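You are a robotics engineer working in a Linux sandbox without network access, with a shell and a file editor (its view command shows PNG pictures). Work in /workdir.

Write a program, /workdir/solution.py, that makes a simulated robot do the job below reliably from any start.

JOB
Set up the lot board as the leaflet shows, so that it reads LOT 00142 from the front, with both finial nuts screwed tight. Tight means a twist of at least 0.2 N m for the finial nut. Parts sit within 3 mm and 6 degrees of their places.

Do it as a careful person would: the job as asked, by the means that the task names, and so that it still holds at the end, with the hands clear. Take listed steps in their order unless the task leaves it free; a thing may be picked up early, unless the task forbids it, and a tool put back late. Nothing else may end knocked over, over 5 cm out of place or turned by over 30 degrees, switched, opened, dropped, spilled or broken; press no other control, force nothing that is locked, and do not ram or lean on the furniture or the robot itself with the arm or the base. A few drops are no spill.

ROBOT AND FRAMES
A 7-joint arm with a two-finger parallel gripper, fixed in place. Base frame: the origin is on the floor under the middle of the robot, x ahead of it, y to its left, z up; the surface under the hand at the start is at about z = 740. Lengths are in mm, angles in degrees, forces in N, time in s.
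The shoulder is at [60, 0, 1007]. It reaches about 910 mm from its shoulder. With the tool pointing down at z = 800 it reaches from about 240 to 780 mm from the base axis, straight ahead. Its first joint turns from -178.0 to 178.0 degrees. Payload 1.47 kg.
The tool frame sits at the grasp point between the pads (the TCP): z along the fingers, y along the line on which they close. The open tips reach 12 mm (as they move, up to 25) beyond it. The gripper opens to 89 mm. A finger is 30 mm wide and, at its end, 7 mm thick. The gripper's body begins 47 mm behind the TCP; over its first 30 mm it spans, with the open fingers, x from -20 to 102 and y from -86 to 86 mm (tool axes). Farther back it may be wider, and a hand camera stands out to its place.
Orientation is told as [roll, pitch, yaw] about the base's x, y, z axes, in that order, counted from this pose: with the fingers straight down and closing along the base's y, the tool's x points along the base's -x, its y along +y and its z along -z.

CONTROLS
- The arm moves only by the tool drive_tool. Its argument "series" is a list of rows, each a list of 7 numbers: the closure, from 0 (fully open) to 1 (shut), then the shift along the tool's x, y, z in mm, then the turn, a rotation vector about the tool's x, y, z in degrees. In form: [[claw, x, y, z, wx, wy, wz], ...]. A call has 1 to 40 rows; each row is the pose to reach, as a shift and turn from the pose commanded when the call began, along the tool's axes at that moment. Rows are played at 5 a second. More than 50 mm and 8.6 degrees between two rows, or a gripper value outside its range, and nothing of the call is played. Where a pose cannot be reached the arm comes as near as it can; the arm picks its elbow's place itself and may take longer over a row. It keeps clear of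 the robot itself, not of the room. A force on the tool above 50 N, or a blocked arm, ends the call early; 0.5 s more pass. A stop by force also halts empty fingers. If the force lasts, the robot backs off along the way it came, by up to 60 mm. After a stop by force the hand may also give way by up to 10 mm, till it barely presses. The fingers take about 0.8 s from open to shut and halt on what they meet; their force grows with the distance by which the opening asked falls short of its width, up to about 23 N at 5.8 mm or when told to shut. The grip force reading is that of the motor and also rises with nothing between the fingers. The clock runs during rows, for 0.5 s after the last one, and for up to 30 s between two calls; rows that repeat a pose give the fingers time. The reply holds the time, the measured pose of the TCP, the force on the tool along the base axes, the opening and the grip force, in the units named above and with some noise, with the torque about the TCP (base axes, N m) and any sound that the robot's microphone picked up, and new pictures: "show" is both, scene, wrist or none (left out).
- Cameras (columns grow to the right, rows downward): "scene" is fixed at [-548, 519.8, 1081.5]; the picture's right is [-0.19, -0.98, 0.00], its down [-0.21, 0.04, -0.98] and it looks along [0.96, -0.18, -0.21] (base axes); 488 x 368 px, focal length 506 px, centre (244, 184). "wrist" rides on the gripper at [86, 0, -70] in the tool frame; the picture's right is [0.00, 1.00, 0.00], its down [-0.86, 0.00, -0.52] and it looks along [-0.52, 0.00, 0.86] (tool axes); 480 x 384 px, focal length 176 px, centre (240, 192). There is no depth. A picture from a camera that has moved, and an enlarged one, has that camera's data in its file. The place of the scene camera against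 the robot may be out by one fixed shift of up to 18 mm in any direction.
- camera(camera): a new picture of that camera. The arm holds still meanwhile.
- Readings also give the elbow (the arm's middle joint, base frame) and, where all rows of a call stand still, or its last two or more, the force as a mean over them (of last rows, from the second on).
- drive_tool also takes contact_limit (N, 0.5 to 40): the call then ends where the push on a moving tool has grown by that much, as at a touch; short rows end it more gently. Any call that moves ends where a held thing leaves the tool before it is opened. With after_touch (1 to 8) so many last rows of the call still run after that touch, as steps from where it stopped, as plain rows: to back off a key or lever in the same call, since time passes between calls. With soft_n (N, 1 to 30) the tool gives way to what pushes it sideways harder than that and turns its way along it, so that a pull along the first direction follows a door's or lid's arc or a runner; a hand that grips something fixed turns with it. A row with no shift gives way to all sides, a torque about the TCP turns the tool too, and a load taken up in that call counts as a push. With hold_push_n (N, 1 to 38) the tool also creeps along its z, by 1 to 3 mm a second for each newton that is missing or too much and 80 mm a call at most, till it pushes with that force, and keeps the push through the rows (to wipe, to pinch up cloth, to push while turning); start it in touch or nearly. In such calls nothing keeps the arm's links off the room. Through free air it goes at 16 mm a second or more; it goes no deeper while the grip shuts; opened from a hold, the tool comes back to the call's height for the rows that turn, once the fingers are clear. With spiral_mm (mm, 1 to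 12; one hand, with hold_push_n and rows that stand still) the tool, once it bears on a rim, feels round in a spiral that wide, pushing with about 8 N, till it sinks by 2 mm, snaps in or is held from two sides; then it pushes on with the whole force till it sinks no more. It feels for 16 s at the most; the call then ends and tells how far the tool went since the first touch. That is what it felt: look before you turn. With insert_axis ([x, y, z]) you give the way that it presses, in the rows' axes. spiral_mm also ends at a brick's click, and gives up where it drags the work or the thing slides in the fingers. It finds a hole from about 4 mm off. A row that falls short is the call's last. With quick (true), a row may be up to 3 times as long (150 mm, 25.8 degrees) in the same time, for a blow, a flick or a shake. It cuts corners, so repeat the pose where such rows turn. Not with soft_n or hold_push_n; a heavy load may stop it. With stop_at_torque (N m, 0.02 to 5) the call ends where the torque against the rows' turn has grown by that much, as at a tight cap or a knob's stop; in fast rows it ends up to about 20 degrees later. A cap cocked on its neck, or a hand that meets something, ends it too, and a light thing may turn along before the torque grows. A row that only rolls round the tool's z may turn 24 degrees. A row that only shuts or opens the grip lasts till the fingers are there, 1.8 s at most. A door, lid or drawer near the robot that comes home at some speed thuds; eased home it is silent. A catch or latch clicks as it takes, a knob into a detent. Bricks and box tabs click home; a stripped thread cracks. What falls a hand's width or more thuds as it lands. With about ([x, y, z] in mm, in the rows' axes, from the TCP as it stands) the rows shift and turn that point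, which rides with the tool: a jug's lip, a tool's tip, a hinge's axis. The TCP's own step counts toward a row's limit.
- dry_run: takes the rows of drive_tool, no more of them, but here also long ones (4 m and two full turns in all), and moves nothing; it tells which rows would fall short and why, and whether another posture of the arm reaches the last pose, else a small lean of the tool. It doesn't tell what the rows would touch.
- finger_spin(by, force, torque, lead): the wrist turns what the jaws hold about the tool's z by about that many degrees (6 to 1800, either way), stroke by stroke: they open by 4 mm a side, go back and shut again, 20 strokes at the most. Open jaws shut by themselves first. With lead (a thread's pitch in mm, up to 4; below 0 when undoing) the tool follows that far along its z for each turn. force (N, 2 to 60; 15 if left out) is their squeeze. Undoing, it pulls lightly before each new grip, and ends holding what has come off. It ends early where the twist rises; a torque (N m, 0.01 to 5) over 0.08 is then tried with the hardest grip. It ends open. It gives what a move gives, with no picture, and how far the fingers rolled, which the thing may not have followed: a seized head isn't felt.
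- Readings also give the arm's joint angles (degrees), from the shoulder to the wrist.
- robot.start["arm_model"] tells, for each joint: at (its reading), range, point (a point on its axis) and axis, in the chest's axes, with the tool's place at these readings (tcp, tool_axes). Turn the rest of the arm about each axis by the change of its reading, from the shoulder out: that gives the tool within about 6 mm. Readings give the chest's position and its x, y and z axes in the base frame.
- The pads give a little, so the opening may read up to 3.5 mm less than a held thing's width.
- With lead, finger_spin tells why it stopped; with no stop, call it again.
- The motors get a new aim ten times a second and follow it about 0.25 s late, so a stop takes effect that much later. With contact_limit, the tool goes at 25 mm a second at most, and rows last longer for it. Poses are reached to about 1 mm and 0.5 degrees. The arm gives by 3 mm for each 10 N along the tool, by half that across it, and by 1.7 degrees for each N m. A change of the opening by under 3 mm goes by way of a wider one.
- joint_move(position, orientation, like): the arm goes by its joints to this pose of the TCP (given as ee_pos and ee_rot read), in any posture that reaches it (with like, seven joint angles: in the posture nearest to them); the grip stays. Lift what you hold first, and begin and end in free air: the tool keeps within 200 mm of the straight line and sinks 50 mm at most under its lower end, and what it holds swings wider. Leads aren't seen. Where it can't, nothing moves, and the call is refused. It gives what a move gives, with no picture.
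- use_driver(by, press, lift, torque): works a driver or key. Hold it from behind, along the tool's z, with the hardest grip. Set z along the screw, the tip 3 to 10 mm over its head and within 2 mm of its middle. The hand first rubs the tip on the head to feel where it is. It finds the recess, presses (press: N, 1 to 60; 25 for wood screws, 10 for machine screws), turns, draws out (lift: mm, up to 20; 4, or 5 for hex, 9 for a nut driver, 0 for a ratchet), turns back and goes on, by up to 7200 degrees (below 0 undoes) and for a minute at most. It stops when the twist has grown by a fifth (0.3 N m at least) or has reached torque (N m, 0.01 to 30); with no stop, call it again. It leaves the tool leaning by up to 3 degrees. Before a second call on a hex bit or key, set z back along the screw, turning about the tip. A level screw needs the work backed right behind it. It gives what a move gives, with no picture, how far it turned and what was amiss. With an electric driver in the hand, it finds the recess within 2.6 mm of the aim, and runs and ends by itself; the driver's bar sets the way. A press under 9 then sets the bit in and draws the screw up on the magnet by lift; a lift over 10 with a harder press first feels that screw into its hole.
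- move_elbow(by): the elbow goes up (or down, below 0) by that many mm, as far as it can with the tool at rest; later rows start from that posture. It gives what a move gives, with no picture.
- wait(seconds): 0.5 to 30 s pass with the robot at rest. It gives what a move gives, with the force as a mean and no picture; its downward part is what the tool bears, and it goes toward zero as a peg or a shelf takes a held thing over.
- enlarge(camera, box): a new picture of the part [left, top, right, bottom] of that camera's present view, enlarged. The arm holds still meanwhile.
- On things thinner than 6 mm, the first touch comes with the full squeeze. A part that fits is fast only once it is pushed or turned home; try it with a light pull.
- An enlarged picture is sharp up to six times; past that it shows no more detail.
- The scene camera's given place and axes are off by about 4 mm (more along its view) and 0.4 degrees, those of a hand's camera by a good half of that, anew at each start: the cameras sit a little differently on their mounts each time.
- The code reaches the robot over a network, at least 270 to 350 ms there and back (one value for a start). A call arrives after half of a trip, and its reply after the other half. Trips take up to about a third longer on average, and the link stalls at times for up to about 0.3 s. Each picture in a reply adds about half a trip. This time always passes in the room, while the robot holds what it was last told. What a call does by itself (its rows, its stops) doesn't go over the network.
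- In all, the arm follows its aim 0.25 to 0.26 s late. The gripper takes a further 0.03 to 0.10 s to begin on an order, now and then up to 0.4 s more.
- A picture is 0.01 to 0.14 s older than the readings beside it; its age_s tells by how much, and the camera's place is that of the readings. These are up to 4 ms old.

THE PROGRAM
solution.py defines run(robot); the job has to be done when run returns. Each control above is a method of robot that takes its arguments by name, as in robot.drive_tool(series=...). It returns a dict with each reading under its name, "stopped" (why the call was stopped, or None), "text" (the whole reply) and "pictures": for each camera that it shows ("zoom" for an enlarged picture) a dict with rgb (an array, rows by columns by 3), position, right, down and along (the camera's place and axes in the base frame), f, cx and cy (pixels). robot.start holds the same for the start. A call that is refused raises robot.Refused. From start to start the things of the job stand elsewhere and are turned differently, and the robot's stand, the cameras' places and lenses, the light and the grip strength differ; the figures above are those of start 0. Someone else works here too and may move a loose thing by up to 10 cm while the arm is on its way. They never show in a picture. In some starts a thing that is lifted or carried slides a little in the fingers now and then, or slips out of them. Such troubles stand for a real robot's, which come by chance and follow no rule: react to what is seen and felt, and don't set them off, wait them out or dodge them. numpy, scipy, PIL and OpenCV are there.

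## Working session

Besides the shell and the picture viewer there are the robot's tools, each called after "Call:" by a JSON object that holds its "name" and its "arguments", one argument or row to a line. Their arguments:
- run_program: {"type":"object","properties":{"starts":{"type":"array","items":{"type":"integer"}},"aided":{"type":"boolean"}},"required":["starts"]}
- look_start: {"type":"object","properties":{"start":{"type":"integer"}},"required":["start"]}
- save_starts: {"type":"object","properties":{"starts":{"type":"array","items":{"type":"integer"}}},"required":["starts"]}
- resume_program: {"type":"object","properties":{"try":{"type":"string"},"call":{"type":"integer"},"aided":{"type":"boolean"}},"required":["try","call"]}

Start 0 reads:
time_s: 0.0
ee_pos: [462.5, -20.4, 1000.0]
ee_rot: [0.0, 0.0, 0.1]
wrist_force: [-0.3, -0.5, -0.4]
ft_torque: [0.03, 0.01, -0.02]
gripper_width: 88.7
finger_force: 0.0
joint angles: [82.4, 62.7, -117.1, 121.1, 52.8, 96.3, 132.4]
elbow: [138.6, 243.4, 1160.6]
chest position: [0.0, 0.1, 1007.0]
chest axes: [[1.0, 0.0, 0.0], [0.0, 1.0, 0.0], [0.0, 0.0, 1.0]]
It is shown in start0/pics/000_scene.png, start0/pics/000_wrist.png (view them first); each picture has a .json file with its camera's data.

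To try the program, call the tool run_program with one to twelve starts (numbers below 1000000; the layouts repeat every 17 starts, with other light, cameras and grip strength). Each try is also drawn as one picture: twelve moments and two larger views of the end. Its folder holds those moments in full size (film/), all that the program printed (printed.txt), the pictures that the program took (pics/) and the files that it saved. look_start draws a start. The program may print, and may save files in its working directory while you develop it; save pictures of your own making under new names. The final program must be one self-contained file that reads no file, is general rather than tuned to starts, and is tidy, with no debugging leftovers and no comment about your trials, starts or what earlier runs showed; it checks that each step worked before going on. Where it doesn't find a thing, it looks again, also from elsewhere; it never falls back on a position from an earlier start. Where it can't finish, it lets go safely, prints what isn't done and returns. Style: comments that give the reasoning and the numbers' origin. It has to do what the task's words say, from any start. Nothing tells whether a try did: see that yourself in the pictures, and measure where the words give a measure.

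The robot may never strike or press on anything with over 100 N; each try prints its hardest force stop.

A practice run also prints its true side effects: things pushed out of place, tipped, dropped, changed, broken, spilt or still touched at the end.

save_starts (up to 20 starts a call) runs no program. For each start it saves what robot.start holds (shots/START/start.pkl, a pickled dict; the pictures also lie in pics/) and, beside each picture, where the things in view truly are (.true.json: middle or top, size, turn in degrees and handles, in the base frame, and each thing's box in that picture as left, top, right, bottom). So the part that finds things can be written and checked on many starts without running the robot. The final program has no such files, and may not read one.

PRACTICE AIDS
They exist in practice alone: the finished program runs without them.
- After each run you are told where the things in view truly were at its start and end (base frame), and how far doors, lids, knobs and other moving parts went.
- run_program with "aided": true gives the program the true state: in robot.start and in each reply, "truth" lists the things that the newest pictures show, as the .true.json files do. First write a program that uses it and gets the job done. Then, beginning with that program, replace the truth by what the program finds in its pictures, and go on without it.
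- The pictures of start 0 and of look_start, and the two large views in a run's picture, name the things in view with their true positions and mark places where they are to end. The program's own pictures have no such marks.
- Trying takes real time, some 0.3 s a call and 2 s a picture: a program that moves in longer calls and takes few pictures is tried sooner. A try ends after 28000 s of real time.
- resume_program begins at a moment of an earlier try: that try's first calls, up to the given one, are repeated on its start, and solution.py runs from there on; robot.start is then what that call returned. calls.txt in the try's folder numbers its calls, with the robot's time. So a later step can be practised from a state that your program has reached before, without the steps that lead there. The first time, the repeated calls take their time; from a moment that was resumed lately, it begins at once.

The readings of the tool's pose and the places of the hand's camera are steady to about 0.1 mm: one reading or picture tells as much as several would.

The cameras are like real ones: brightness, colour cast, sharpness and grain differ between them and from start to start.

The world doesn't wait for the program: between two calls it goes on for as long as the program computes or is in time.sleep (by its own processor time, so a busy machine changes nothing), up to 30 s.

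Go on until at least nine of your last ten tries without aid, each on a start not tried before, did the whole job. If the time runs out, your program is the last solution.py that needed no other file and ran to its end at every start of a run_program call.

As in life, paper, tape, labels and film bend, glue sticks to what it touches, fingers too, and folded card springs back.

```bash
cd /workdir; ls -laR . | head -50; cat start0/pics/*.json
```

```text
.:
total 16
drwxr-xr-x  4 agent agent 4096 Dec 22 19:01 .
drwxr-xr-x 22 root  root  4096 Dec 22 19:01 ..
drwxr-xr-x  2 agent agent 4096 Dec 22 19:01 pics
drwxr-xr-x  3 agent agent 4096 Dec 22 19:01 start0

./pics:
total 8
drwxr-xr-x 2 agent agent 4096 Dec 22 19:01 .
drwxr-xr-x 4 agent agent 4096 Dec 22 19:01 ..

./start0:
total 12
drwxr-xr-x 3 agent agent 4096 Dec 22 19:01 .
drwxr-xr-x 4 agent agent 4096 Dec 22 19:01 ..
drwxr-xr-x 2 agent agent 4096 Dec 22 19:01 pics

./start0/pics:
total 492
drwxr-xr-x 2 agent agent   4096 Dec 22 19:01 .
drwxr-xr-x 3 agent agent   4096 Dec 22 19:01 ..
-rw-r--r-- 1 agent agent    196 Jan  1  1970 000_scene.json
-rw-r--r-- 1 agent agent 235962 Jan  1  1970 000_scene.png
-rw-r--r-- 1 agent agent    194 Jan  1  1970 000_wrist.json
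-rw-r--r-- 1 agent agent 247856 Jan  1  1970 000_wrist.png
{"position": [-548.0, 519.8, 1081.5], "right": [-0.1878, -0.9822, 0.0], "down": [-0.2078, 0.0397, -0.9774], "along": [0.96, -0.1835, -0.2116], "f": 505.5, "cx": 244.0, "cy": 184.0, "age_s": 0.089}{"position": [376.5, -19.9, 1071.7], "right": [-0.0013, 1.0, -0.0004], "down": [0.8563, 0.0013, 0.5166], "along": [0.5166, 0.0003, -0.8563], "f": 175.8, "cx": 240.0, "cy": 192.0, "age_s": 0.028}
```

View /workdir/start0/pics/000_scene.png

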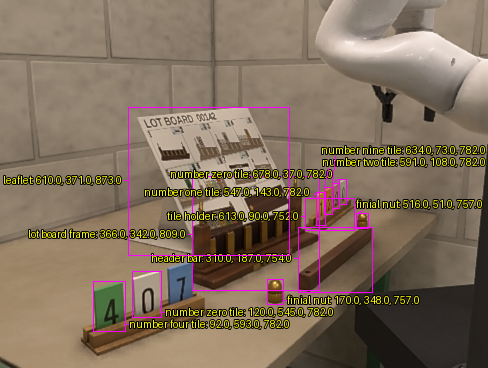

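View /workdir/start0/pics/000_wrist.png

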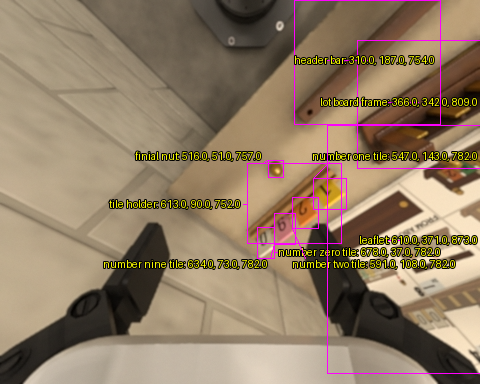

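Call:
{"name": "save_starts", "arguments": {
  "starts": [0,1,2,3,4,5,6,7,8,9,10,11,12,13,14,15,16]
}}

```text
shots/0: start.pkl, pics/000_scene.true.json, pics/000_wrist.true.json
shots/1: start.pkl, pics/000_scene.true.json, pics/000_wrist.true.json
shots/2: start.pkl, pics/000_scene.true.json, pics/000_wrist.true.json
shots/3: start.pkl, pics/000_scene.true.json, pics/000_wrist.true.json
shots/4: start.pkl, pics/000_scene.true.json, pics/000_wrist.true.json
shots/5: start.pkl, pics/000_scene.true.json, pics/000_wrist.true.json
shots/6: start.pkl, pics/000_scene.true.json, pics/000_wrist.true.json
shots/7: start.pkl, pics/000_scene.true.json, pics/000_wrist.true.json
shots/8: start.pkl, pics/000_scene.true.json, pics/000_wrist.true.json
shots/9: start.pkl, pics/000_scene.true.json, pics/000_wrist.true.json
shots/10: start.pkl, pics/000_scene.true.json, pics/000_wrist.true.json
shots/11: start.pkl, pics/000_scene.true.json, pics/000_wrist.true.json
shots/12: start.pkl, pics/000_scene.true.json, pics/000_wrist.true.json
shots/13: start.pkl, pics/000_scene.true.json, pics/000_wrist.true.json
shots/14: start.pkl, pics/000_scene.true.json, pics/000_wrist.true.json
shots/15: start.pkl, pics/000_scene.true.json, pics/000_wrist.true.json
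shots/16: start.pkl, pics/000_scene.true.json, pics/000_wrist.true.json
```

```bash
cd /workdir; nproc; free -g; python3 -V; python3 -c "import cv2,scipy,numpy;print(cv2.__version__,scipy.__version__,numpy.__version__)"; pip list 2>/dev/null | head -50
```

```text
2
               total        used        free      shared  buff/cache   available
Mem:               3           0           3           0           0           3
Swap:              0           0           0
Python 3.13.15
4.12.0 1.16.1 2.3.5
```

```bash
cd /workdir; cat shots/0/pics/000_scene.true.json; echo; cat shots/0/pics/000_wrist.true.json; echo; python3 -c "
import pickle
d=pickle.load(open('shots/0/start.pkl','rb'))
for k,v in d.items():
    if k=='pictures':
        for c,p in v.items(): print(c,{a:(b if a!='rgb' else b.shape) for a,b in p.items()})
    else: print(k,v)
"; ls shots/0/pics
```

```text
{"time_s": 0.0, "things": [{"name": "lot board frame", "centre": [366.0, 342.0, 809.0], "size": [330.0, 96.0, 139.0], "yaw": -50.0, "tilt": 0, "foot_top_z": [740.0, 879.0], "box": [192, 176, 319, 290]}, {"name": "number zero tile", "centre": [120.0, 545.0, 782.0], "size": [40.0, 6.0, 72.0], "yaw": -60.0, "tilt": 0, "foot_top_z": [746.0, 818.0], "box": [132, 271, 161, 317]}, {"name": "number zero tile", "centre": [678.0, 37.0, 782.0], "size": [40.0, 6.0, 72.0], "yaw": -39.0, "tilt": 0, "foot_top_z": [746.0, 818.0], "box": [339, 179, 346, 204]}, {"name": "number one tile", "centre": [547.0, 143.0, 782.0], "size": [40.0, 6.0, 72.0], "yaw": -39.0, "tilt": 0, "foot_top_z": [746.0, 818.0], "box": [316, 192, 325, 225]}, {"name": "number four tile", "centre": [92.0, 593.0, 782.0], "size": [40.0, 6.0, 72.0], "yaw": -60.0, "tilt": 0, "foot_top_z": [746.0, 818.0], "box": [93, 281, 125, 331]}, {"name": "number two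 tile", "centre": [591.0, 108.0, 782.0], "size": [40.0, 6.0, 72.0], "yaw": -39.0, "tilt": 0, "foot_top_z": [746.0, 818.0], "box": [324, 187, 332, 214]}, {"name": "header bar", "centre": [310.0, 187.0, 754.0], "size": [312.0, 22.0, 28.0], "yaw": 137.0, "tilt": 0, "foot_top_z": [740.0, 768.0], "box": [298, 227, 372, 292]}, {"name": "finial nut", "centre": [170.0, 348.0, 757.0], "size": [26.0, 26.0, 34.0], "yaw": 166.0, "tilt": 0, "foot_top_z": [740.0, 774.0], "box": [267, 279, 283, 304]}, {"name": "finial nut", "centre": [516.0, 51.0, 757.0], "size": [26.0, 26.0, 34.0], "yaw": 148.0, "tilt": 0, "foot_top_z": [740.0, 774.0], "box": [356, 213, 368, 228]}, {"name": "number nine tile", "centre": [634.0, 73.0, 782.0], "size": [40.0, 6.0, 72.0], "yaw": -39.0, "tilt": 0, "foot_top_z": [746.0, 818.0], "box": [332, 183, 339, 208]}, {"name": "tile holder", "centre": [613.0, 90.0, 752.0], "size": [232.0, 50.0, 24.0], "yaw": -39.0, "tilt": 0, "foot_top_z": [740.0, 764.0], "box": [305, 198, 354, 230]}, {"name": "leaflet", "centre": [610.0, 371.0, 873.0], "size": [420.0, 193.0, 265.0], "yaw": -43.0, "tilt": 0, "foot_top_z": [740.0, 1005.0], "box": [128, 107, 289, 255]}]}
{"time_s": 0.0, "things": [{"name": "lot board frame", "centre": [366.0, 342.0, 809.0], "size": [330.0, 96.0, 139.0], "yaw": -50.0, "tilt": 0, "foot_top_z": [740.0, 879.0], "box": [357, 40, 480, 168]}, {"name": "number zero tile", "centre": [120.0, 545.0, 782.0], "size": [40.0, 6.0, 72.0], "yaw": -60.0, "tilt": 0, "foot_top_z": [746.0, 818.0]}, {"name": "number zero tile", "centre": [678.0, 37.0, 782.0], "size": [40.0, 6.0, 72.0], "yaw": -39.0, "tilt": 0, "foot_top_z": [746.0, 818.0], "box": [257, 227, 274, 258]}, {"name": "number one tile", "centre": [547.0, 143.0, 782.0], "size": [40.0, 6.0, 72.0], "yaw": -39.0, "tilt":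 0, "foot_top_z": [746.0, 818.0], "box": [313, 178, 346, 209]}, {"name": "number four tile", "centre": [92.0, 593.0, 782.0], "size": [40.0, 6.0, 72.0], "yaw": -60.0, "tilt": 0, "foot_top_z": [746.0, 818.0]}, {"name": "number two tile", "centre": [591.0, 108.0, 782.0], "size": [40.0, 6.0, 72.0], "yaw": -39.0, "tilt": 0, "foot_top_z": [746.0, 818.0], "box": [292, 197, 318, 228]}, {"name": "header bar", "centre": [310.0, 187.0, 754.0], "size": [312.0, 22.0, 28.0], "yaw": 137.0, "tilt": 0, "foot_top_z": [740.0, 768.0], "box": [294, 0, 440, 124]}, {"name": "finial nut", "centre": [170.0, 348.0, 757.0], "size": [26.0, 26.0, 34.0], "yaw": 166.0, "tilt": 0, "foot_top_z": [740.0, 774.0]}, {"name": "finial nut", "centre": [516.0, 51.0, 757.0], "size": [26.0, 26.0, 34.0], "yaw": 148.0, "tilt": 0, "foot_top_z": [740.0, 774.0], "box": [268, 160, 283, 177]}, {"name": "number nine tile", "centre": [634.0, 73.0, 782.0], "size": [40.0, 6.0, 72.0], "yaw": -39.0, "tilt": 0, "foot_top_z": [746.0, 818.0], "box": [274, 213, 295, 244]}, {"name": "tile holder", "centre": [613.0, 90.0, 752.0], "size": [232.0, 50.0, 24.0], "yaw": -39.0, "tilt": 0, "foot_top_z": [740.0, 764.0], "box": [247, 163, 341, 243]}, {"name": "leaflet", "centre": [610.0, 371.0, 873.0], "size": [420.0, 193.0, 265.0], "yaw": -43.0, "tilt": 0, "foot_top_z": [740.0, 1005.0], "box": [327, 125, 480, 373]}]}
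stopped None
text time_s: 0.0
ee_pos: [462.5, -20.4, 1000.0]
ee_rot: [0.0, 0.0, 0.1]
wrist_force: [-0.3, -0.5, -0.4]
ft_torque: [0.03, 0.01, -0.02]
gripper_width: 88.7
finger_force: 0.0
joint angles: [82.4, 62.7, -117.1, 121.1, 52.8, 96.3, 132.4]
elbow: [138.6, 243.4, 1160.6]
chest position: [0.0, 0.1, 1007.0]
chest axes: [[1.0, 0.0, 0.0], [0.0, 1.0, 0.0], [0.0, 0.0, 1.0]]
time_s 0.0
ee_pos [462.5, -20.4, 1000.0]
ee_rot [0.0, 0.0, 0.1]
wrist_force [-0.3, -0.5, -0.4]
ft_torque [0.03, 0.01, -0.02]
gripper_width 88.7
finger_force 0.0
joint angles [82.4, 62.7, -117.1, 121.1, 52.8, 96.3, 132.4]
elbow [138.6, 243.4, 1160.6]
chest position [0.0, 0.1, 1007.0]
chest axes [[1.0, 0.0, 0.0], [0.0, 1.0, 0.0], [0.0, 0.0, 1.0]]
scene {'position': array([-548. ,  519.8, 1081.5]), 'right': array([-0.1878, -0.9822,  0.    ]), 'down': array([-0.2078,  0.0397, -0.9774]), 'along': array([ 0.96  , -0.1835, -0.2116]), 'f': 505.5, 'cx': 244.0, 'cy': 184.0, 'age_s': 0.089, 'rgb': (368, 488, 3)}
wrist {'position': array([ 376.5,  -19.9, 1071.7]), 'right': array([-1.3e-03,  1.0e+00, -4.0e-04]), 'down': array([0.8563, 0.0013, 0.5166]), 'along': array([ 5.166e-01,  3.000e-04, -8.563e-01]), 'f': 175.8, 'cx': 240.0, 'cy': 192.0, 'age_s': 0.028, 'rgb': (384, 480, 3)}
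arm_model {'at': [82.42, 62.74, -117.08, 121.1, 52.76, 96.32, 132.44], 'range': [[-175.0, 175.0], [-116.0, 118.0], [-175.0, 175.0], [-3.0, 181.0], [-175.0, 175.0], [-95.0, 178.0], [-175.0, 175.0]], 'point': [[60.0, 0.0, 0.0], [60.0, 0.0, 0.0], [94.3, 258.2, 134.2], [139.2, 241.2, 155.5], [411.3, 35.7, 239.7], [411.3, 35.7, 239.7], [462.6, -20.3, 142.7]], 'axis': [[0.0, 0.0, 1.0], [-0.9913, 0.1319, 0.0], [0.1172, 0.8811, 0.4581], [0.5051, 0.3442, -0.7914], [0.6717, -0.7327, 0.11], [0.7371, 0.6757, -0.0003], [-0.0003, -0.0001, -1.0]], 'slides': [False, False, False, False, False, False, False], 'tcp': [462.6, -20.3, -7.1], 'tool_axes': [[-1.0, -0.0012, 0.0003], [-0.0012, 1.0, -0.0001], [-0.0003, -0.0001, -1.0]]}
000_scene.json
000_scene.png
000_scene.true.json
000_wrist.json
000_wrist.png
000_wrist.true.json
```

```bash
cd /workdir; mkdir -p tmp; python3 -c "
from PIL import Image
for nm,rng in (('a',range(0,9)),('b',range(9,17))):
  for cam in ('scene','wrist'):
    W=Image.new('RGB',(488*3,384*3))
    for j,i in enumerate(rng):
        W.paste(Image.open(f'shots/{i}/pics/000_{cam}.png'),((j%3)*488,(j//3)*384))
    W.save(f'tmp/{cam}_{nm}.png')
"
```

```text
(no output)
```

View /workdir/tmp/scene_a.png

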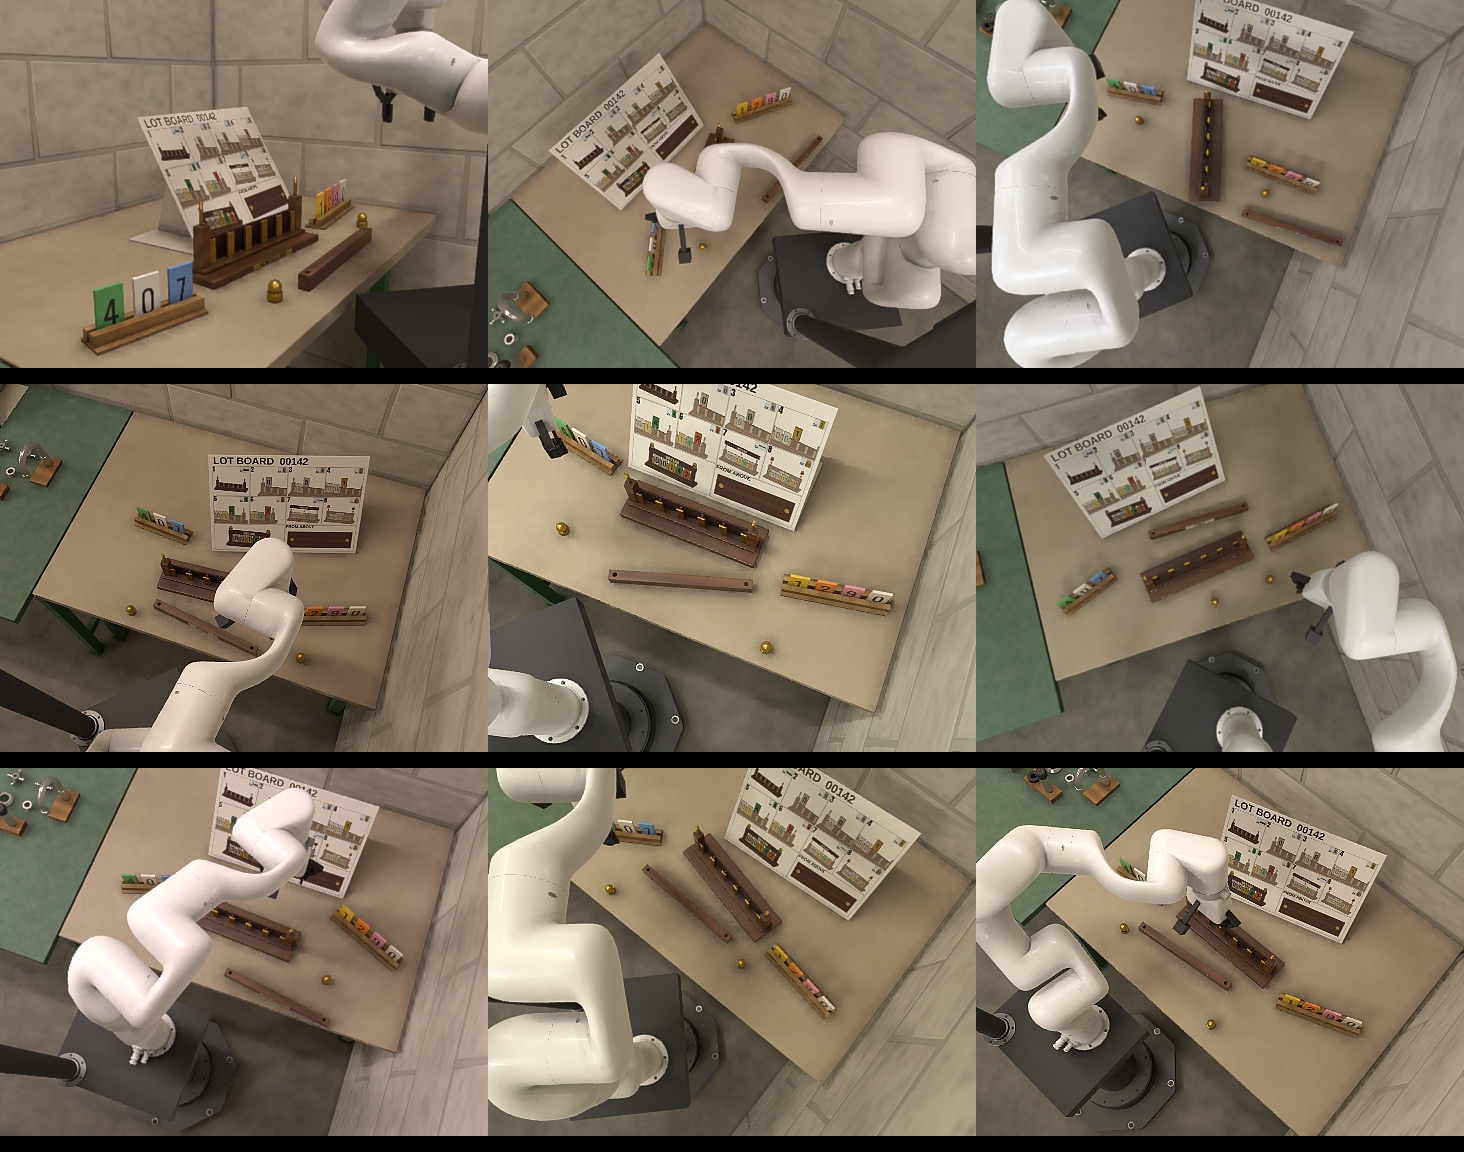

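View /workdir/tmp/scene_b.png

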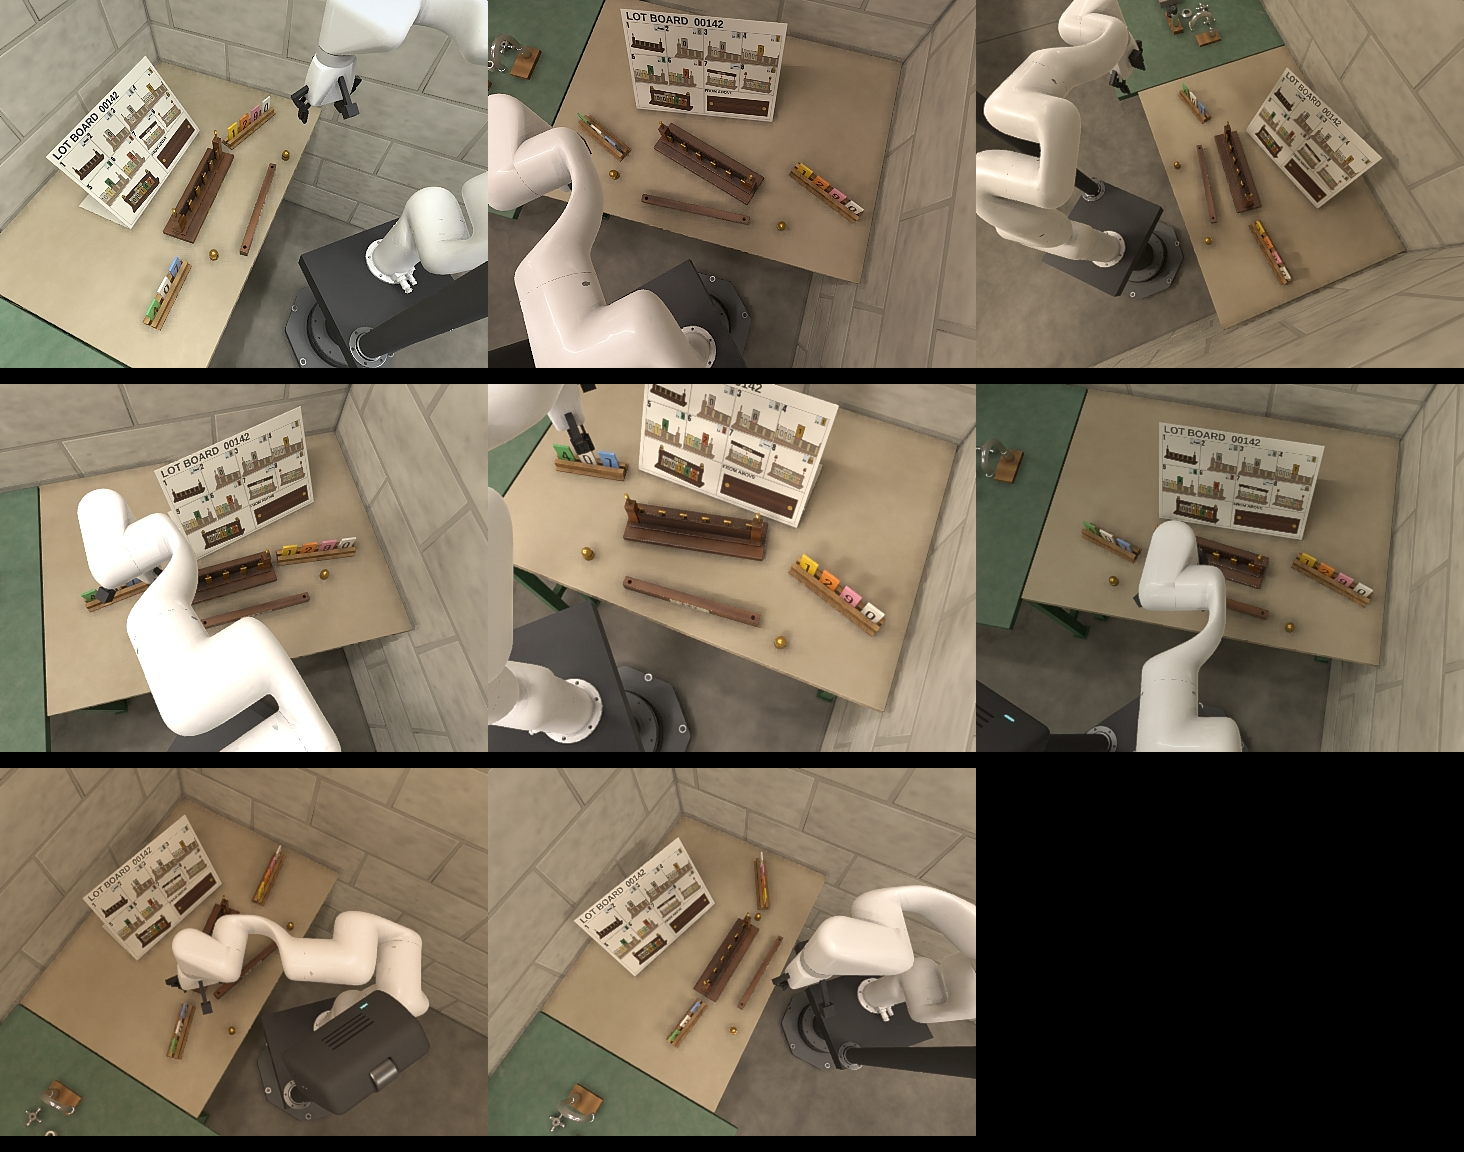

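View /workdir/tmp/wrist_a.png

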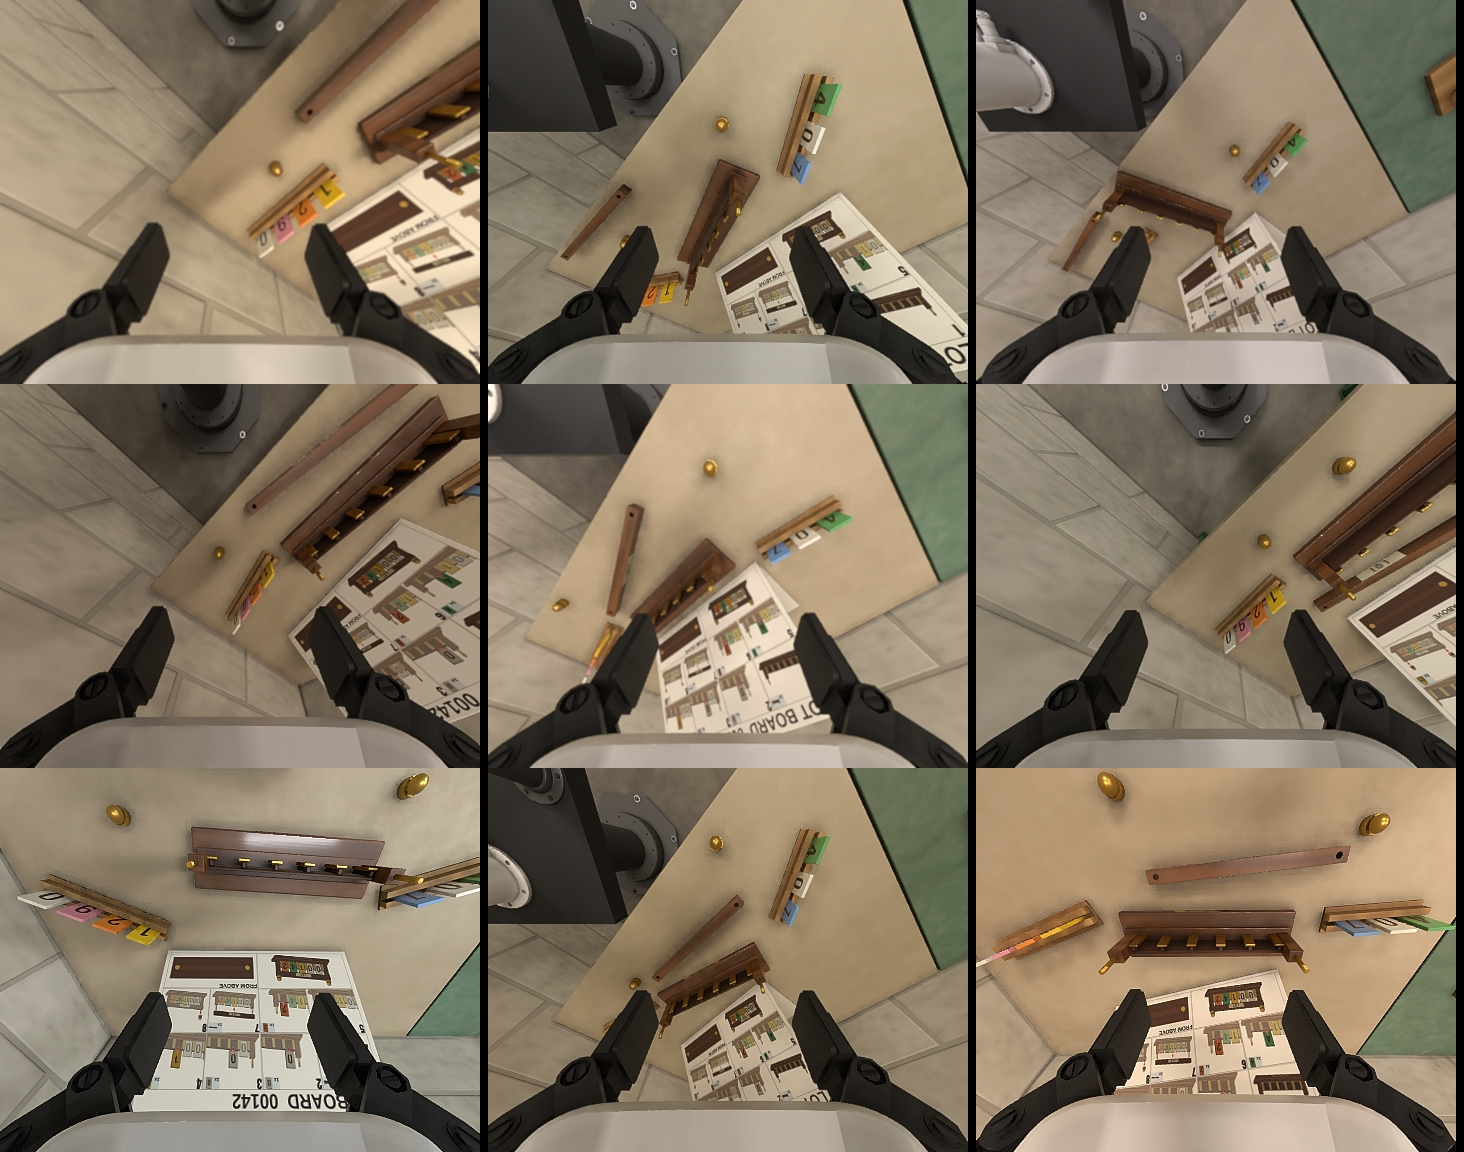

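```bash
cd /workdir; python3 -c "
import pickle,json,numpy as np
for i in range(17):
    d=pickle.load(open(f'shots/{i}/start.pkl','rb'))
    print('==',i,d['ee_pos'],d['ee_rot'],d['joint angles'],d['chest position'],d['scene']['position'] if 'scene' in d else d['pictures']['scene']['position'],d['pictures']['scene']['f'],d['pictures']['wrist']['f'])
    T={}
    for c in ('scene','wrist'):
        for t in json.load(open(f'shots/{i}/pics/000_{c}.true.json'))['things']:
            T[(t['name'],tuple(t['centre']))]=t
    print('; '.join(f\"{k[0].replace('number ','').replace(' tile','')} {int(k[1][0])},{int(k[1][1])},{int(k[1][2])} y{int(t['yaw'])}\" for k,t in sorted(T.items())))
"
```

```text
== 0 [462.5, -20.4, 1000.0] [0.0, 0.0, 0.1] [82.4, 62.7, -117.1, 121.1, 52.8, 96.3, 132.4] [0.0, 0.1, 1007.0] [-548.   519.8 1081.5] 505.5 175.8
finial nut 170,348,757 y166; finial nut 516,51,757 y148; header bar 310,187,754 y137; leaflet 610,371,873 y-43; lot board frame 366,342,809 y-50; four 92,593,782 y-60; nine 634,73,782 y-39; one 547,143,782 y-39; two 591,108,782 y-39; zero 120,545,782 y-60; zero 678,37,782 y-39; tile holder 613,90,752 y-39
== 1 [176.1, 459.0, 1018.7] [0.0, 0.0, 0.0] [75.3, -0.9, 0.6, 109.4, 0.0, 71.5, -104.2] [-0.2, -0.1, 1007.0] [  14.4  361.4 1746.2] 309.2 175.8
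finial nut 148,450,757 y75; finial nut 447,188,757 y158; header bar 390,121,754 y-47; leaflet 511,636,873 y-45; lot board frame 386,422,809 y157; four 106,607,782 y-7; one 623,279,782 y-73; seven 217,593,782 y-7; two 639,225,782 y-73; zero 161,600,782 y-7; zero 671,118,782 y-73; tile holder 161,600,752 y-7
== 2 [160.0, 397.3, 1094.8] [0.0, 0.0, 0.0] [73.9, -13.1, 1.7, 109.8, 0.4, 83.4, -104.4] [-0.0, -0.0, 1007.1] [ 309.    30.1 1815. ] 345.4 175.8
finial nut 205,443,757 y-106; finial nut 487,78,757 y55; header bar 521,-50,754 y-39; lot board frame 370,277,809 y66; four 178,567,782 y-33; one 498,170,782 y-43; seven 272,506,782 y-33; two 539,132,782 y-43; zero 225,536,782 y-33; zero 621,56,782 y-43; tile holder 225,536,752 y-33
== 3 [383.2, 141.5, 1068.0] [0.0, 0.0, 0.0] [65.3, -30.1, -31.8, 123.5, -15.4, 82.9, -141.0] [-0.1, 0.1, 1007.0] [ 193.5 -174.5 2068.6] 505.5 175.8
finial nut 111,414,757 y115; finial nut 470,90,757 y137; header bar 276,279,754 y-52; lot board frame 356,376,809 y-41; four 255,666,782 y-49; nine 606,154,782 y-26; one 505,202,782 y-26; two 556,178,782 y-26; zero 291,623,782 y-49; zero 657,129,782 y-26; tile holder 581,166,752 y-26
== 4 [273.4, 405.0, 1053.2] [0.0, 0.0, 0.0] [59.8, -4.3, 2.4, 107.5, 0.2, 76.7, -117.9] [-0.1, 0.1, 1007.1] [ 380.5 -170.3 1798.7] 505.5 175.8
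finial nut 186,375,757 y150; finial nut 500,-49,757 y170; header bar 388,155,754 y153; leaflet 589,386,873 y-46; lot board frame 465,274,809 y-46; four 269,599,782 y-56; one 615,46,782 y-34; seven 332,506,782 y-56; two 662,15,782 y-34; zero 300,553,782 y-56; zero 754,-49,782 y-34; tile holder 300,553,752 y-56
== 5 [435.5, 6.1, 1033.5] [0.0, 0.0, 0.0] [79.2, -47.2, -55.7, 123.2, -37.3, 88.5, -144.5] [0.2, 0.0, 1007.0] [ 246.   168.  1818.3] 364.9 175.8
finial nut 347,220,757 y-157; finial nut 479,106,757 y-156; header bar 544,377,754 y-45; lot board frame 419,316,809 y141; four 155,592,782 y-25; nine 692,74,782 y-35; one 601,139,782 y-35; two 647,106,782 y-35; zero 206,569,782 y-25; zero 738,41,782 y-35; tile holder 670,90,752 y-35
== 6 [490.6, -207.2, 1048.5] [0.0, 0.0, 0.1] [-23.7, -0.4, -2.0, 103.9, 0.0, 76.5, 154.3] [0.0, -0.1, 1007.0] [ -17.1 -299.8 2117.9] 505.5 175.8
finial nut 321,51,757 y93; finial nut 357,-402,757 y60; header bar 264,-286,754 y-98; leaflet 703,-167,873 y-90; lot board frame 427,-126,809 y-93; four 442,216,782 y-72; nine 502,-500,782 y-114; one 548,-397,782 y-114; seven 476,109,782 y-72; two 525,-448,782 y-114; zero 459,162,782 y-72; zero 479,-551,782 y-114; tile holder 514,-474,752 y-114
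== 7 [99.6, 485.6, 1084.3] [0.0, 0.0, 0.0] [84.8, 1.8, 0.5, 95.6, 0.0, 82.6, -94.6] [0.1, 0.1, 1006.9] [ 306.4   55.4 1775.7] 390.7 175.8
finial nut -1,466,757 y-65; finial nut 337,221,757 y43; header bar 207,403,754 y133; lot board frame 334,440,809 y-58; four 11,642,782 y-13; one 439,229,782 y-55; seven 120,616,782 y-13; two 472,184,782 y-55; zero 65,629,782 y-13; zero 537,93,782 y-55; tile holder 65,629,752 y-13
== 8 [450.7, -106.1, 1006.2] [0.0, 0.0, 0.1] [-100.6, -47.2, 63.9, 121.7, 41.4, 85.3, 129.4] [0.1, 0.1, 1007.0] [ 107.9 -451.2 2093.6] 503.3 175.8
finial nut 290,-249,757 y-173; finial nut 329,124,757 y-179; header bar 383,-63,754 y96; leaflet 742,-140,873 y-73; lot board frame 506,-123,809 y-89; four 464,243,782 y-85; nine 516,-473,782 y-69; one 475,-369,782 y-69; seven 474,131,782 y-85; two 496,-421,782 y-69; zero 469,187,782 y-85; zero 536,-525,782 y-69; tile holder 469,187,752 y-85; tile holder 506,-447,752 y-69
== 9 [378.4, 102.0, 1050.0] [0.0, 0.0, 0.0] [66.2, -37.1, -35.9, 129.0, -20.8, 83.1, -141.1] [-0.0, -0.0, 1007.3] [-114.2  493.  1621.8] 333.2 175.8
finial nut 246,442,757 y154; finial nut 489,113,757 y61; header bar 341,268,754 y-39; lot board frame 457,414,809 y-41; four 151,622,782 y-42; nine 670,150,782 y-64; one 620,251,782 y-64; two 645,200,782 y-64; zero 193,584,782 y-42; zero 694,100,782 y-64; tile holder 657,175,752 y-64
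== 10 [78.7, 448.7, 1075.3] [0.0, 0.0, 0.0] [87.0, -5.8, 0.6, 105.6, 0.1, 80.2, -92.4] [0.0, 0.1, 1006.8] [ 254.7  103.7 1803.2] 371.6 175.8
finial nut 87,539,757 y-12; finial nut 437,167,757 y157; header bar 247,329,754 y138; lot board frame 345,434,809 y-61; four 90,713,782 y-69; one 569,267,782 y-68; seven 130,608,782 y-69; two 590,215,782 y-68; zero 110,660,782 y-69; zero 631,111,782 y-68; tile holder 110,660,752 y-69
== 11 [-17.5, 504.0, 1046.3] [0.0, 0.0, 0.0] [98.6, 6.0, 0.2, 96.7, 0.0, 77.3, -81.2] [0.1, -0.0, 1007.0] [ 475.9   67.4 1777.1] 283.8 175.8
finial nut 149,387,757 y91; finial nut 379,169,757 y-154; header bar 283,366,754 y125; lot board frame 370,463,809 y-51; four 45,690,782 y-29; one 532,278,782 y-39; seven 143,636,782 y-29; two 575,242,782 y-39; zero 94,663,782 y-29; zero 662,171,782 y-39; tile holder 94,663,752 y-29
== 12 [277.4, 442.7, 990.0] [0.0, 0.0, 0.0] [63.6, 3.6, 0.3, 108.8, 0.0, 67.5, -116.1] [-0.0, -0.1, 1007.0] [ 149.9  111.2 1757.4] 368.4 175.8
finial nut 156,458,757 y59; finial nut 587,102,757 y132; header bar 387,216,754 y-43; leaflet 652,429,873 y-29; lot board frame 408,355,809 y-41; four 179,611,782 y-35; one 582,222,782 y-50; seven 271,547,782 y-35; two 618,179,782 y-50; zero 225,579,782 y-35; zero 690,94,782 y-50; tile holder 225,579,752 y-35
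== 13 [290.1, 385.9, 1083.9] [0.0, 0.0, 0.0] [58.4, -5.7, 0.7, 104.0, 0.1, 81.7, -120.9] [-0.1, 0.0, 1007.1] [ 341.6 -224.2 1768.6] 478.9 175.8
finial nut 193,320,757 y-129; finial nut 513,-41,757 y109; header bar 370,119,754 y-40; leaflet 590,411,873 y-46; lot board frame 444,278,809 y147; four 223,579,782 y-33; one 636,83,782 y-64; seven 317,517,782 y-33; two 661,33,782 y-64; zero 270,548,782 y-33; zero 711,-67,782 y-64; tile holder 270,548,752 y-33
== 14 [274.2, 318.1, 1046.9] [0.0, 0.0, 0.0] [57.8, -18.6, -1.6, 122.6, -0.5, 76.0, -123.6] [-0.2, -0.1, 1006.9] [ 156.3   12.4 2104.6] 505.5 175.8
finial nut 148,522,757 y111; finial nut 476,140,757 y62; header bar 347,322,754 y129; leaflet 573,540,873 y-44; lot board frame 408,433,809 y-52; four 174,677,782 y-62; one 621,259,782 y-65; seven 227,578,782 y-62; two 644,209,782 y-65; zero 200,628,782 y-62; zero 692,107,782 y-65; tile holder 200,628,752 y-62
== 15 [233.2, 373.8, 1033.5] [0.0, 0.0, 0.0] [66.3, -12.9, -1.1, 119.6, -0.2, 73.3, -114.6] [0.0, 0.0, 1007.0] [-108.5  353.  2098.2] 413.7 175.8
finial nut 138,321,757 y149; finial nut 447,31,757 y165; header bar 334,209,754 y-62; lot board frame 440,326,809 y-36; four 129,507,782 y-28; one 593,100,782 y-37; seven 229,455,782 y-28; two 637,66,782 y-37; zero 179,481,782 y-28; zero 727,-2,782 y-37; tile holder 179,481,752 y-28
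== 16 [147.8, 339.2, 1087.3] [0.0, 0.0, 0.0] [74.7, -24.7, 0.6, 121.0, 0.3, 83.6, -104.8] [-0.1, -0.0, 1007.0] [  30.6  549.2 1760.1] 284.2 175.8
finial nut 97,528,757 y120; finial nut 482,304,757 y135; header bar 267,367,754 y-48; lot board frame 355,469,809 y132; four 139,719,782 y-53; one 541,260,782 y-15; seven 206,629,782 y-53; two 595,245,782 y-15; zero 172,674,782 y-53; zero 703,216,782 y-15
```

```bash
cd /workdir; cat > solution.py <<'EOF'
import numpy as np
from PIL import Image
def run(robot):
    boxes=[(205,65,385,180),(205,68,300,140),(280,75,380,145),(205,110,300,180),(270,110,365,180)]
    for i,b in enumerate(boxes):
        r=robot.enlarge(camera='scene',box=list(b))
        p=r['pictures']['zoom']
        print({k:(v if k!='rgb' else v.shape) for k,v in p.items()})
        print(r['text'])
        Image.fromarray(p['rgb']).save(f'z{i}.png')
EOF
```

```text
(no output)
```

Call:
{"name": "run_program", "arguments": {
  "starts": [3]
}}

```text
start 3: the program ran to its end; ended at 3 s after 5 calls; force stops 0; side effects: none; picture: runs/002_start3/film.png
truly, at the start (base frame, mm): lot board frame middle [356.0, 376.0, 809.0], turned -41.0 degrees; number zero tile middle [291.0, 623.0, 782.0], turned -49.0 degrees; number zero tile middle [657.0, 129.0, 782.0], turned -26.0 degrees; number one tile middle [505.0, 202.0, 782.0], turned -26.0 degrees; number four tile middle [255.0, 666.0, 782.0], turned -49.0 degrees; number two tile middle [556.0, 178.0, 782.0], turned -26.0 degrees; header bar middle [276.0, 279.0, 754.0], turned -52.0 degrees; finial nut middle [111.0, 414.0, 757.0], turned 115.0 degrees; finial nut middle [470.0, 90.0, 757.0], turned 137.0 degrees; number nine tile middle [606.0, 154.0, 782.0], turned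 -26.0 degrees; tile holder middle [581.0, 166.0, 752.0], turned -26.0 degrees
truly, at the end (base frame, mm): lot board frame middle [356.0, 376.0, 809.0], turned -41.0 degrees; number zero tile middle [291.0, 623.0, 782.0], turned -49.0 degrees; number zero tile middle [657.0, 129.0, 782.0], turned -26.0 degrees; number one tile middle [505.0, 202.0, 782.0], turned -26.0 degrees; number four tile middle [255.0, 666.0, 782.0], turned -49.0 degrees; number two tile middle [556.0, 178.0, 782.0], turned -26.0 degrees; header bar middle [276.0, 279.0, 754.0], turned -52.0 degrees; finial nut middle [111.0, 414.0, 757.0], turned 115.0 degrees; finial nut middle [470.0, 90.0, 757.0], turned 137.0 degrees; number nine tile middle [606.0, 154.0, 782.0], turned -26.0 degrees; tile holder middle [581.0, 166.0, 752.0], turned -26.0 degrees
{'position': array([ 193.5, -174.5, 2068.6]), 'right': array([ 0.9027, -0.4303,  0.    ]), 'down': array([-0.39  , -0.8183, -0.4222]), 'along': array([ 0.1816,  0.3811, -0.9065]), 'f': 1370.6, 'cx': 105.7, 'cy': 350.7, 'age_s': 0.035, 'rgb': (368, 488, 3)}
2.71 times; it has an f, cx and cy of its own
{'position': array([ 193.5, -174.5, 2068.6]), 'right': array([ 0.9027, -0.4303,  0.    ]), 'down': array([-0.39  , -0.8183, -0.4222]), 'along': array([ 0.1816,  0.3811, -0.9065]), 'f': 2583.8, 'cx': 200.6, 'cy': 592.9, 'age_s': 0.024, 'rgb': (368, 488, 3)}
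5.11 times; it has an f, cx and cy of its own
{'position': array([ 193.5, -174.5, 2068.6]), 'right': array([ 0.9027, -0.4303,  0.    ]), 'down': array([-0.39  , -0.8183, -0.4222]), 'along': array([ 0.1816,  0.3811, -0.9065]), 'f': 2467.0, 'cx': -175.7, 'cy': 545.1, 'age_s': 0.03, 'rgb': (368, 488, 3)}
4.88 times; it has an f, cx and cy of its own
{'position': array([ 193.5, -174.5, 2068.6]), 'right': array([ 0.9027, -0.4303,  0.    ]), 'down': array([-0.39  , -0.8183, -0.4222]), 'along': array([ 0.1816,  0.3811, -0.9065]), 'f': 2596.9, 'cx': 200.3, 'cy': 384.3, 'age_s': 0.028, 'rgb': (368, 488, 3)}
5.14 times; it has an f, cx and cy of its own
{'position': array([ 193.5, -174.5, 2068.6]), 'right': array([ 0.9027, -0.4303,  0.    ]), 'down': array([-0.39  , -0.8183, -0.4222]), 'along': array([ 0.1816,  0.3811, -0.9065]), 'f': 2596.9, 'cx': -133.6, 'cy': 384.3, 'age_s': 0.024, 'rgb': (368, 488, 3)}
5.14 times; it has an f, cx and cy of its own
```

Call:
{"name": "look_start", "arguments": {
  "start": 4
}}

```text
time_s: 0.0
ee_pos: [273.4, 405.0, 1053.2]
ee_rot: [0.0, 0.0, 0.0]
wrist_force: [-0.4, 0.5, 0.5]
ft_torque: [-0.01, -0.02, -0.03]
gripper_width: 88.8
finger_force: 0.0
joint angles: [59.8, -4.3, 2.4, 107.5, 0.2, 76.7, -117.9]
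elbow: [73.1, 29.0, 1301.8]
chest position: [-0.1, 0.1, 1007.1]
chest axes: [[1.0, 0.0, 0.0], [0.0, 1.0, 0.0], [0.0, 0.0, 1.0]]
pictures: runs/003_start4/pics/000_scene.png, runs/003_start4/pics/000_wrist.png
```

```bash
cd /workdir; find runs -type f | head -40; python3 -c "
from PIL import Image
import glob
W=Image.new('RGB',(488*2,368*2))
for j in range(4):
    W.paste(Image.open(glob.glob(f'runs/002_start3/**/z{j+1}.png',recursive=True)[0]),((j%2)*488,(j//2)*368))
W.resize((1464,1104),Image.LANCZOS).save('tmp/a.png')"
```

```text
runs/003_start4/pics/000_scene.png
runs/003_start4/pics/000_wrist.json
runs/003_start4/pics/000_scene.json
runs/003_start4/pics/000_wrist.png
runs/002_start3/film/01_0s.png
runs/002_start3/film/03_0s.png
runs/002_start3/film/11_3s.png
runs/002_start3/film/07_3s.png
runs/002_start3/film/10_3s.png
runs/002_start3/film/06_3s.png
runs/002_start3/film/02_0s.png
runs/002_start3/film/09_3s.png
runs/002_start3/film/00_0s.png
runs/002_start3/film/04_0s.png
runs/002_start3/film/08_3s.png
runs/002_start3/film/05_0s.png
runs/002_start3/calls.txt
runs/002_start3/solution.py
runs/002_start3/z0.png
runs/002_start3/z3.png
runs/002_start3/z1.png
runs/002_start3/z4.png
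runs/002_start3/printed.txt
runs/002_start3/pics/004_zoom.png
runs/002_start3/pics/000_scene.png
runs/002_start3/pics/003_zoom.json
runs/002_start3/pics/005_zoom.png
runs/002_start3/pics/002_zoom.json
runs/002_start3/pics/000_wrist.json
runs/002_start3/pics/000_scene.json
runs/002_start3/pics/000_wrist.png
runs/002_start3/pics/001_zoom.png
runs/002_start3/pics/001_zoom.json
runs/002_start3/pics/004_zoom.json
runs/002_start3/pics/003_zoom.png
runs/002_start3/pics/002_zoom.png
runs/002_start3/pics/005_zoom.json
runs/002_start3/z2.png
runs/002_start3/film.png
```

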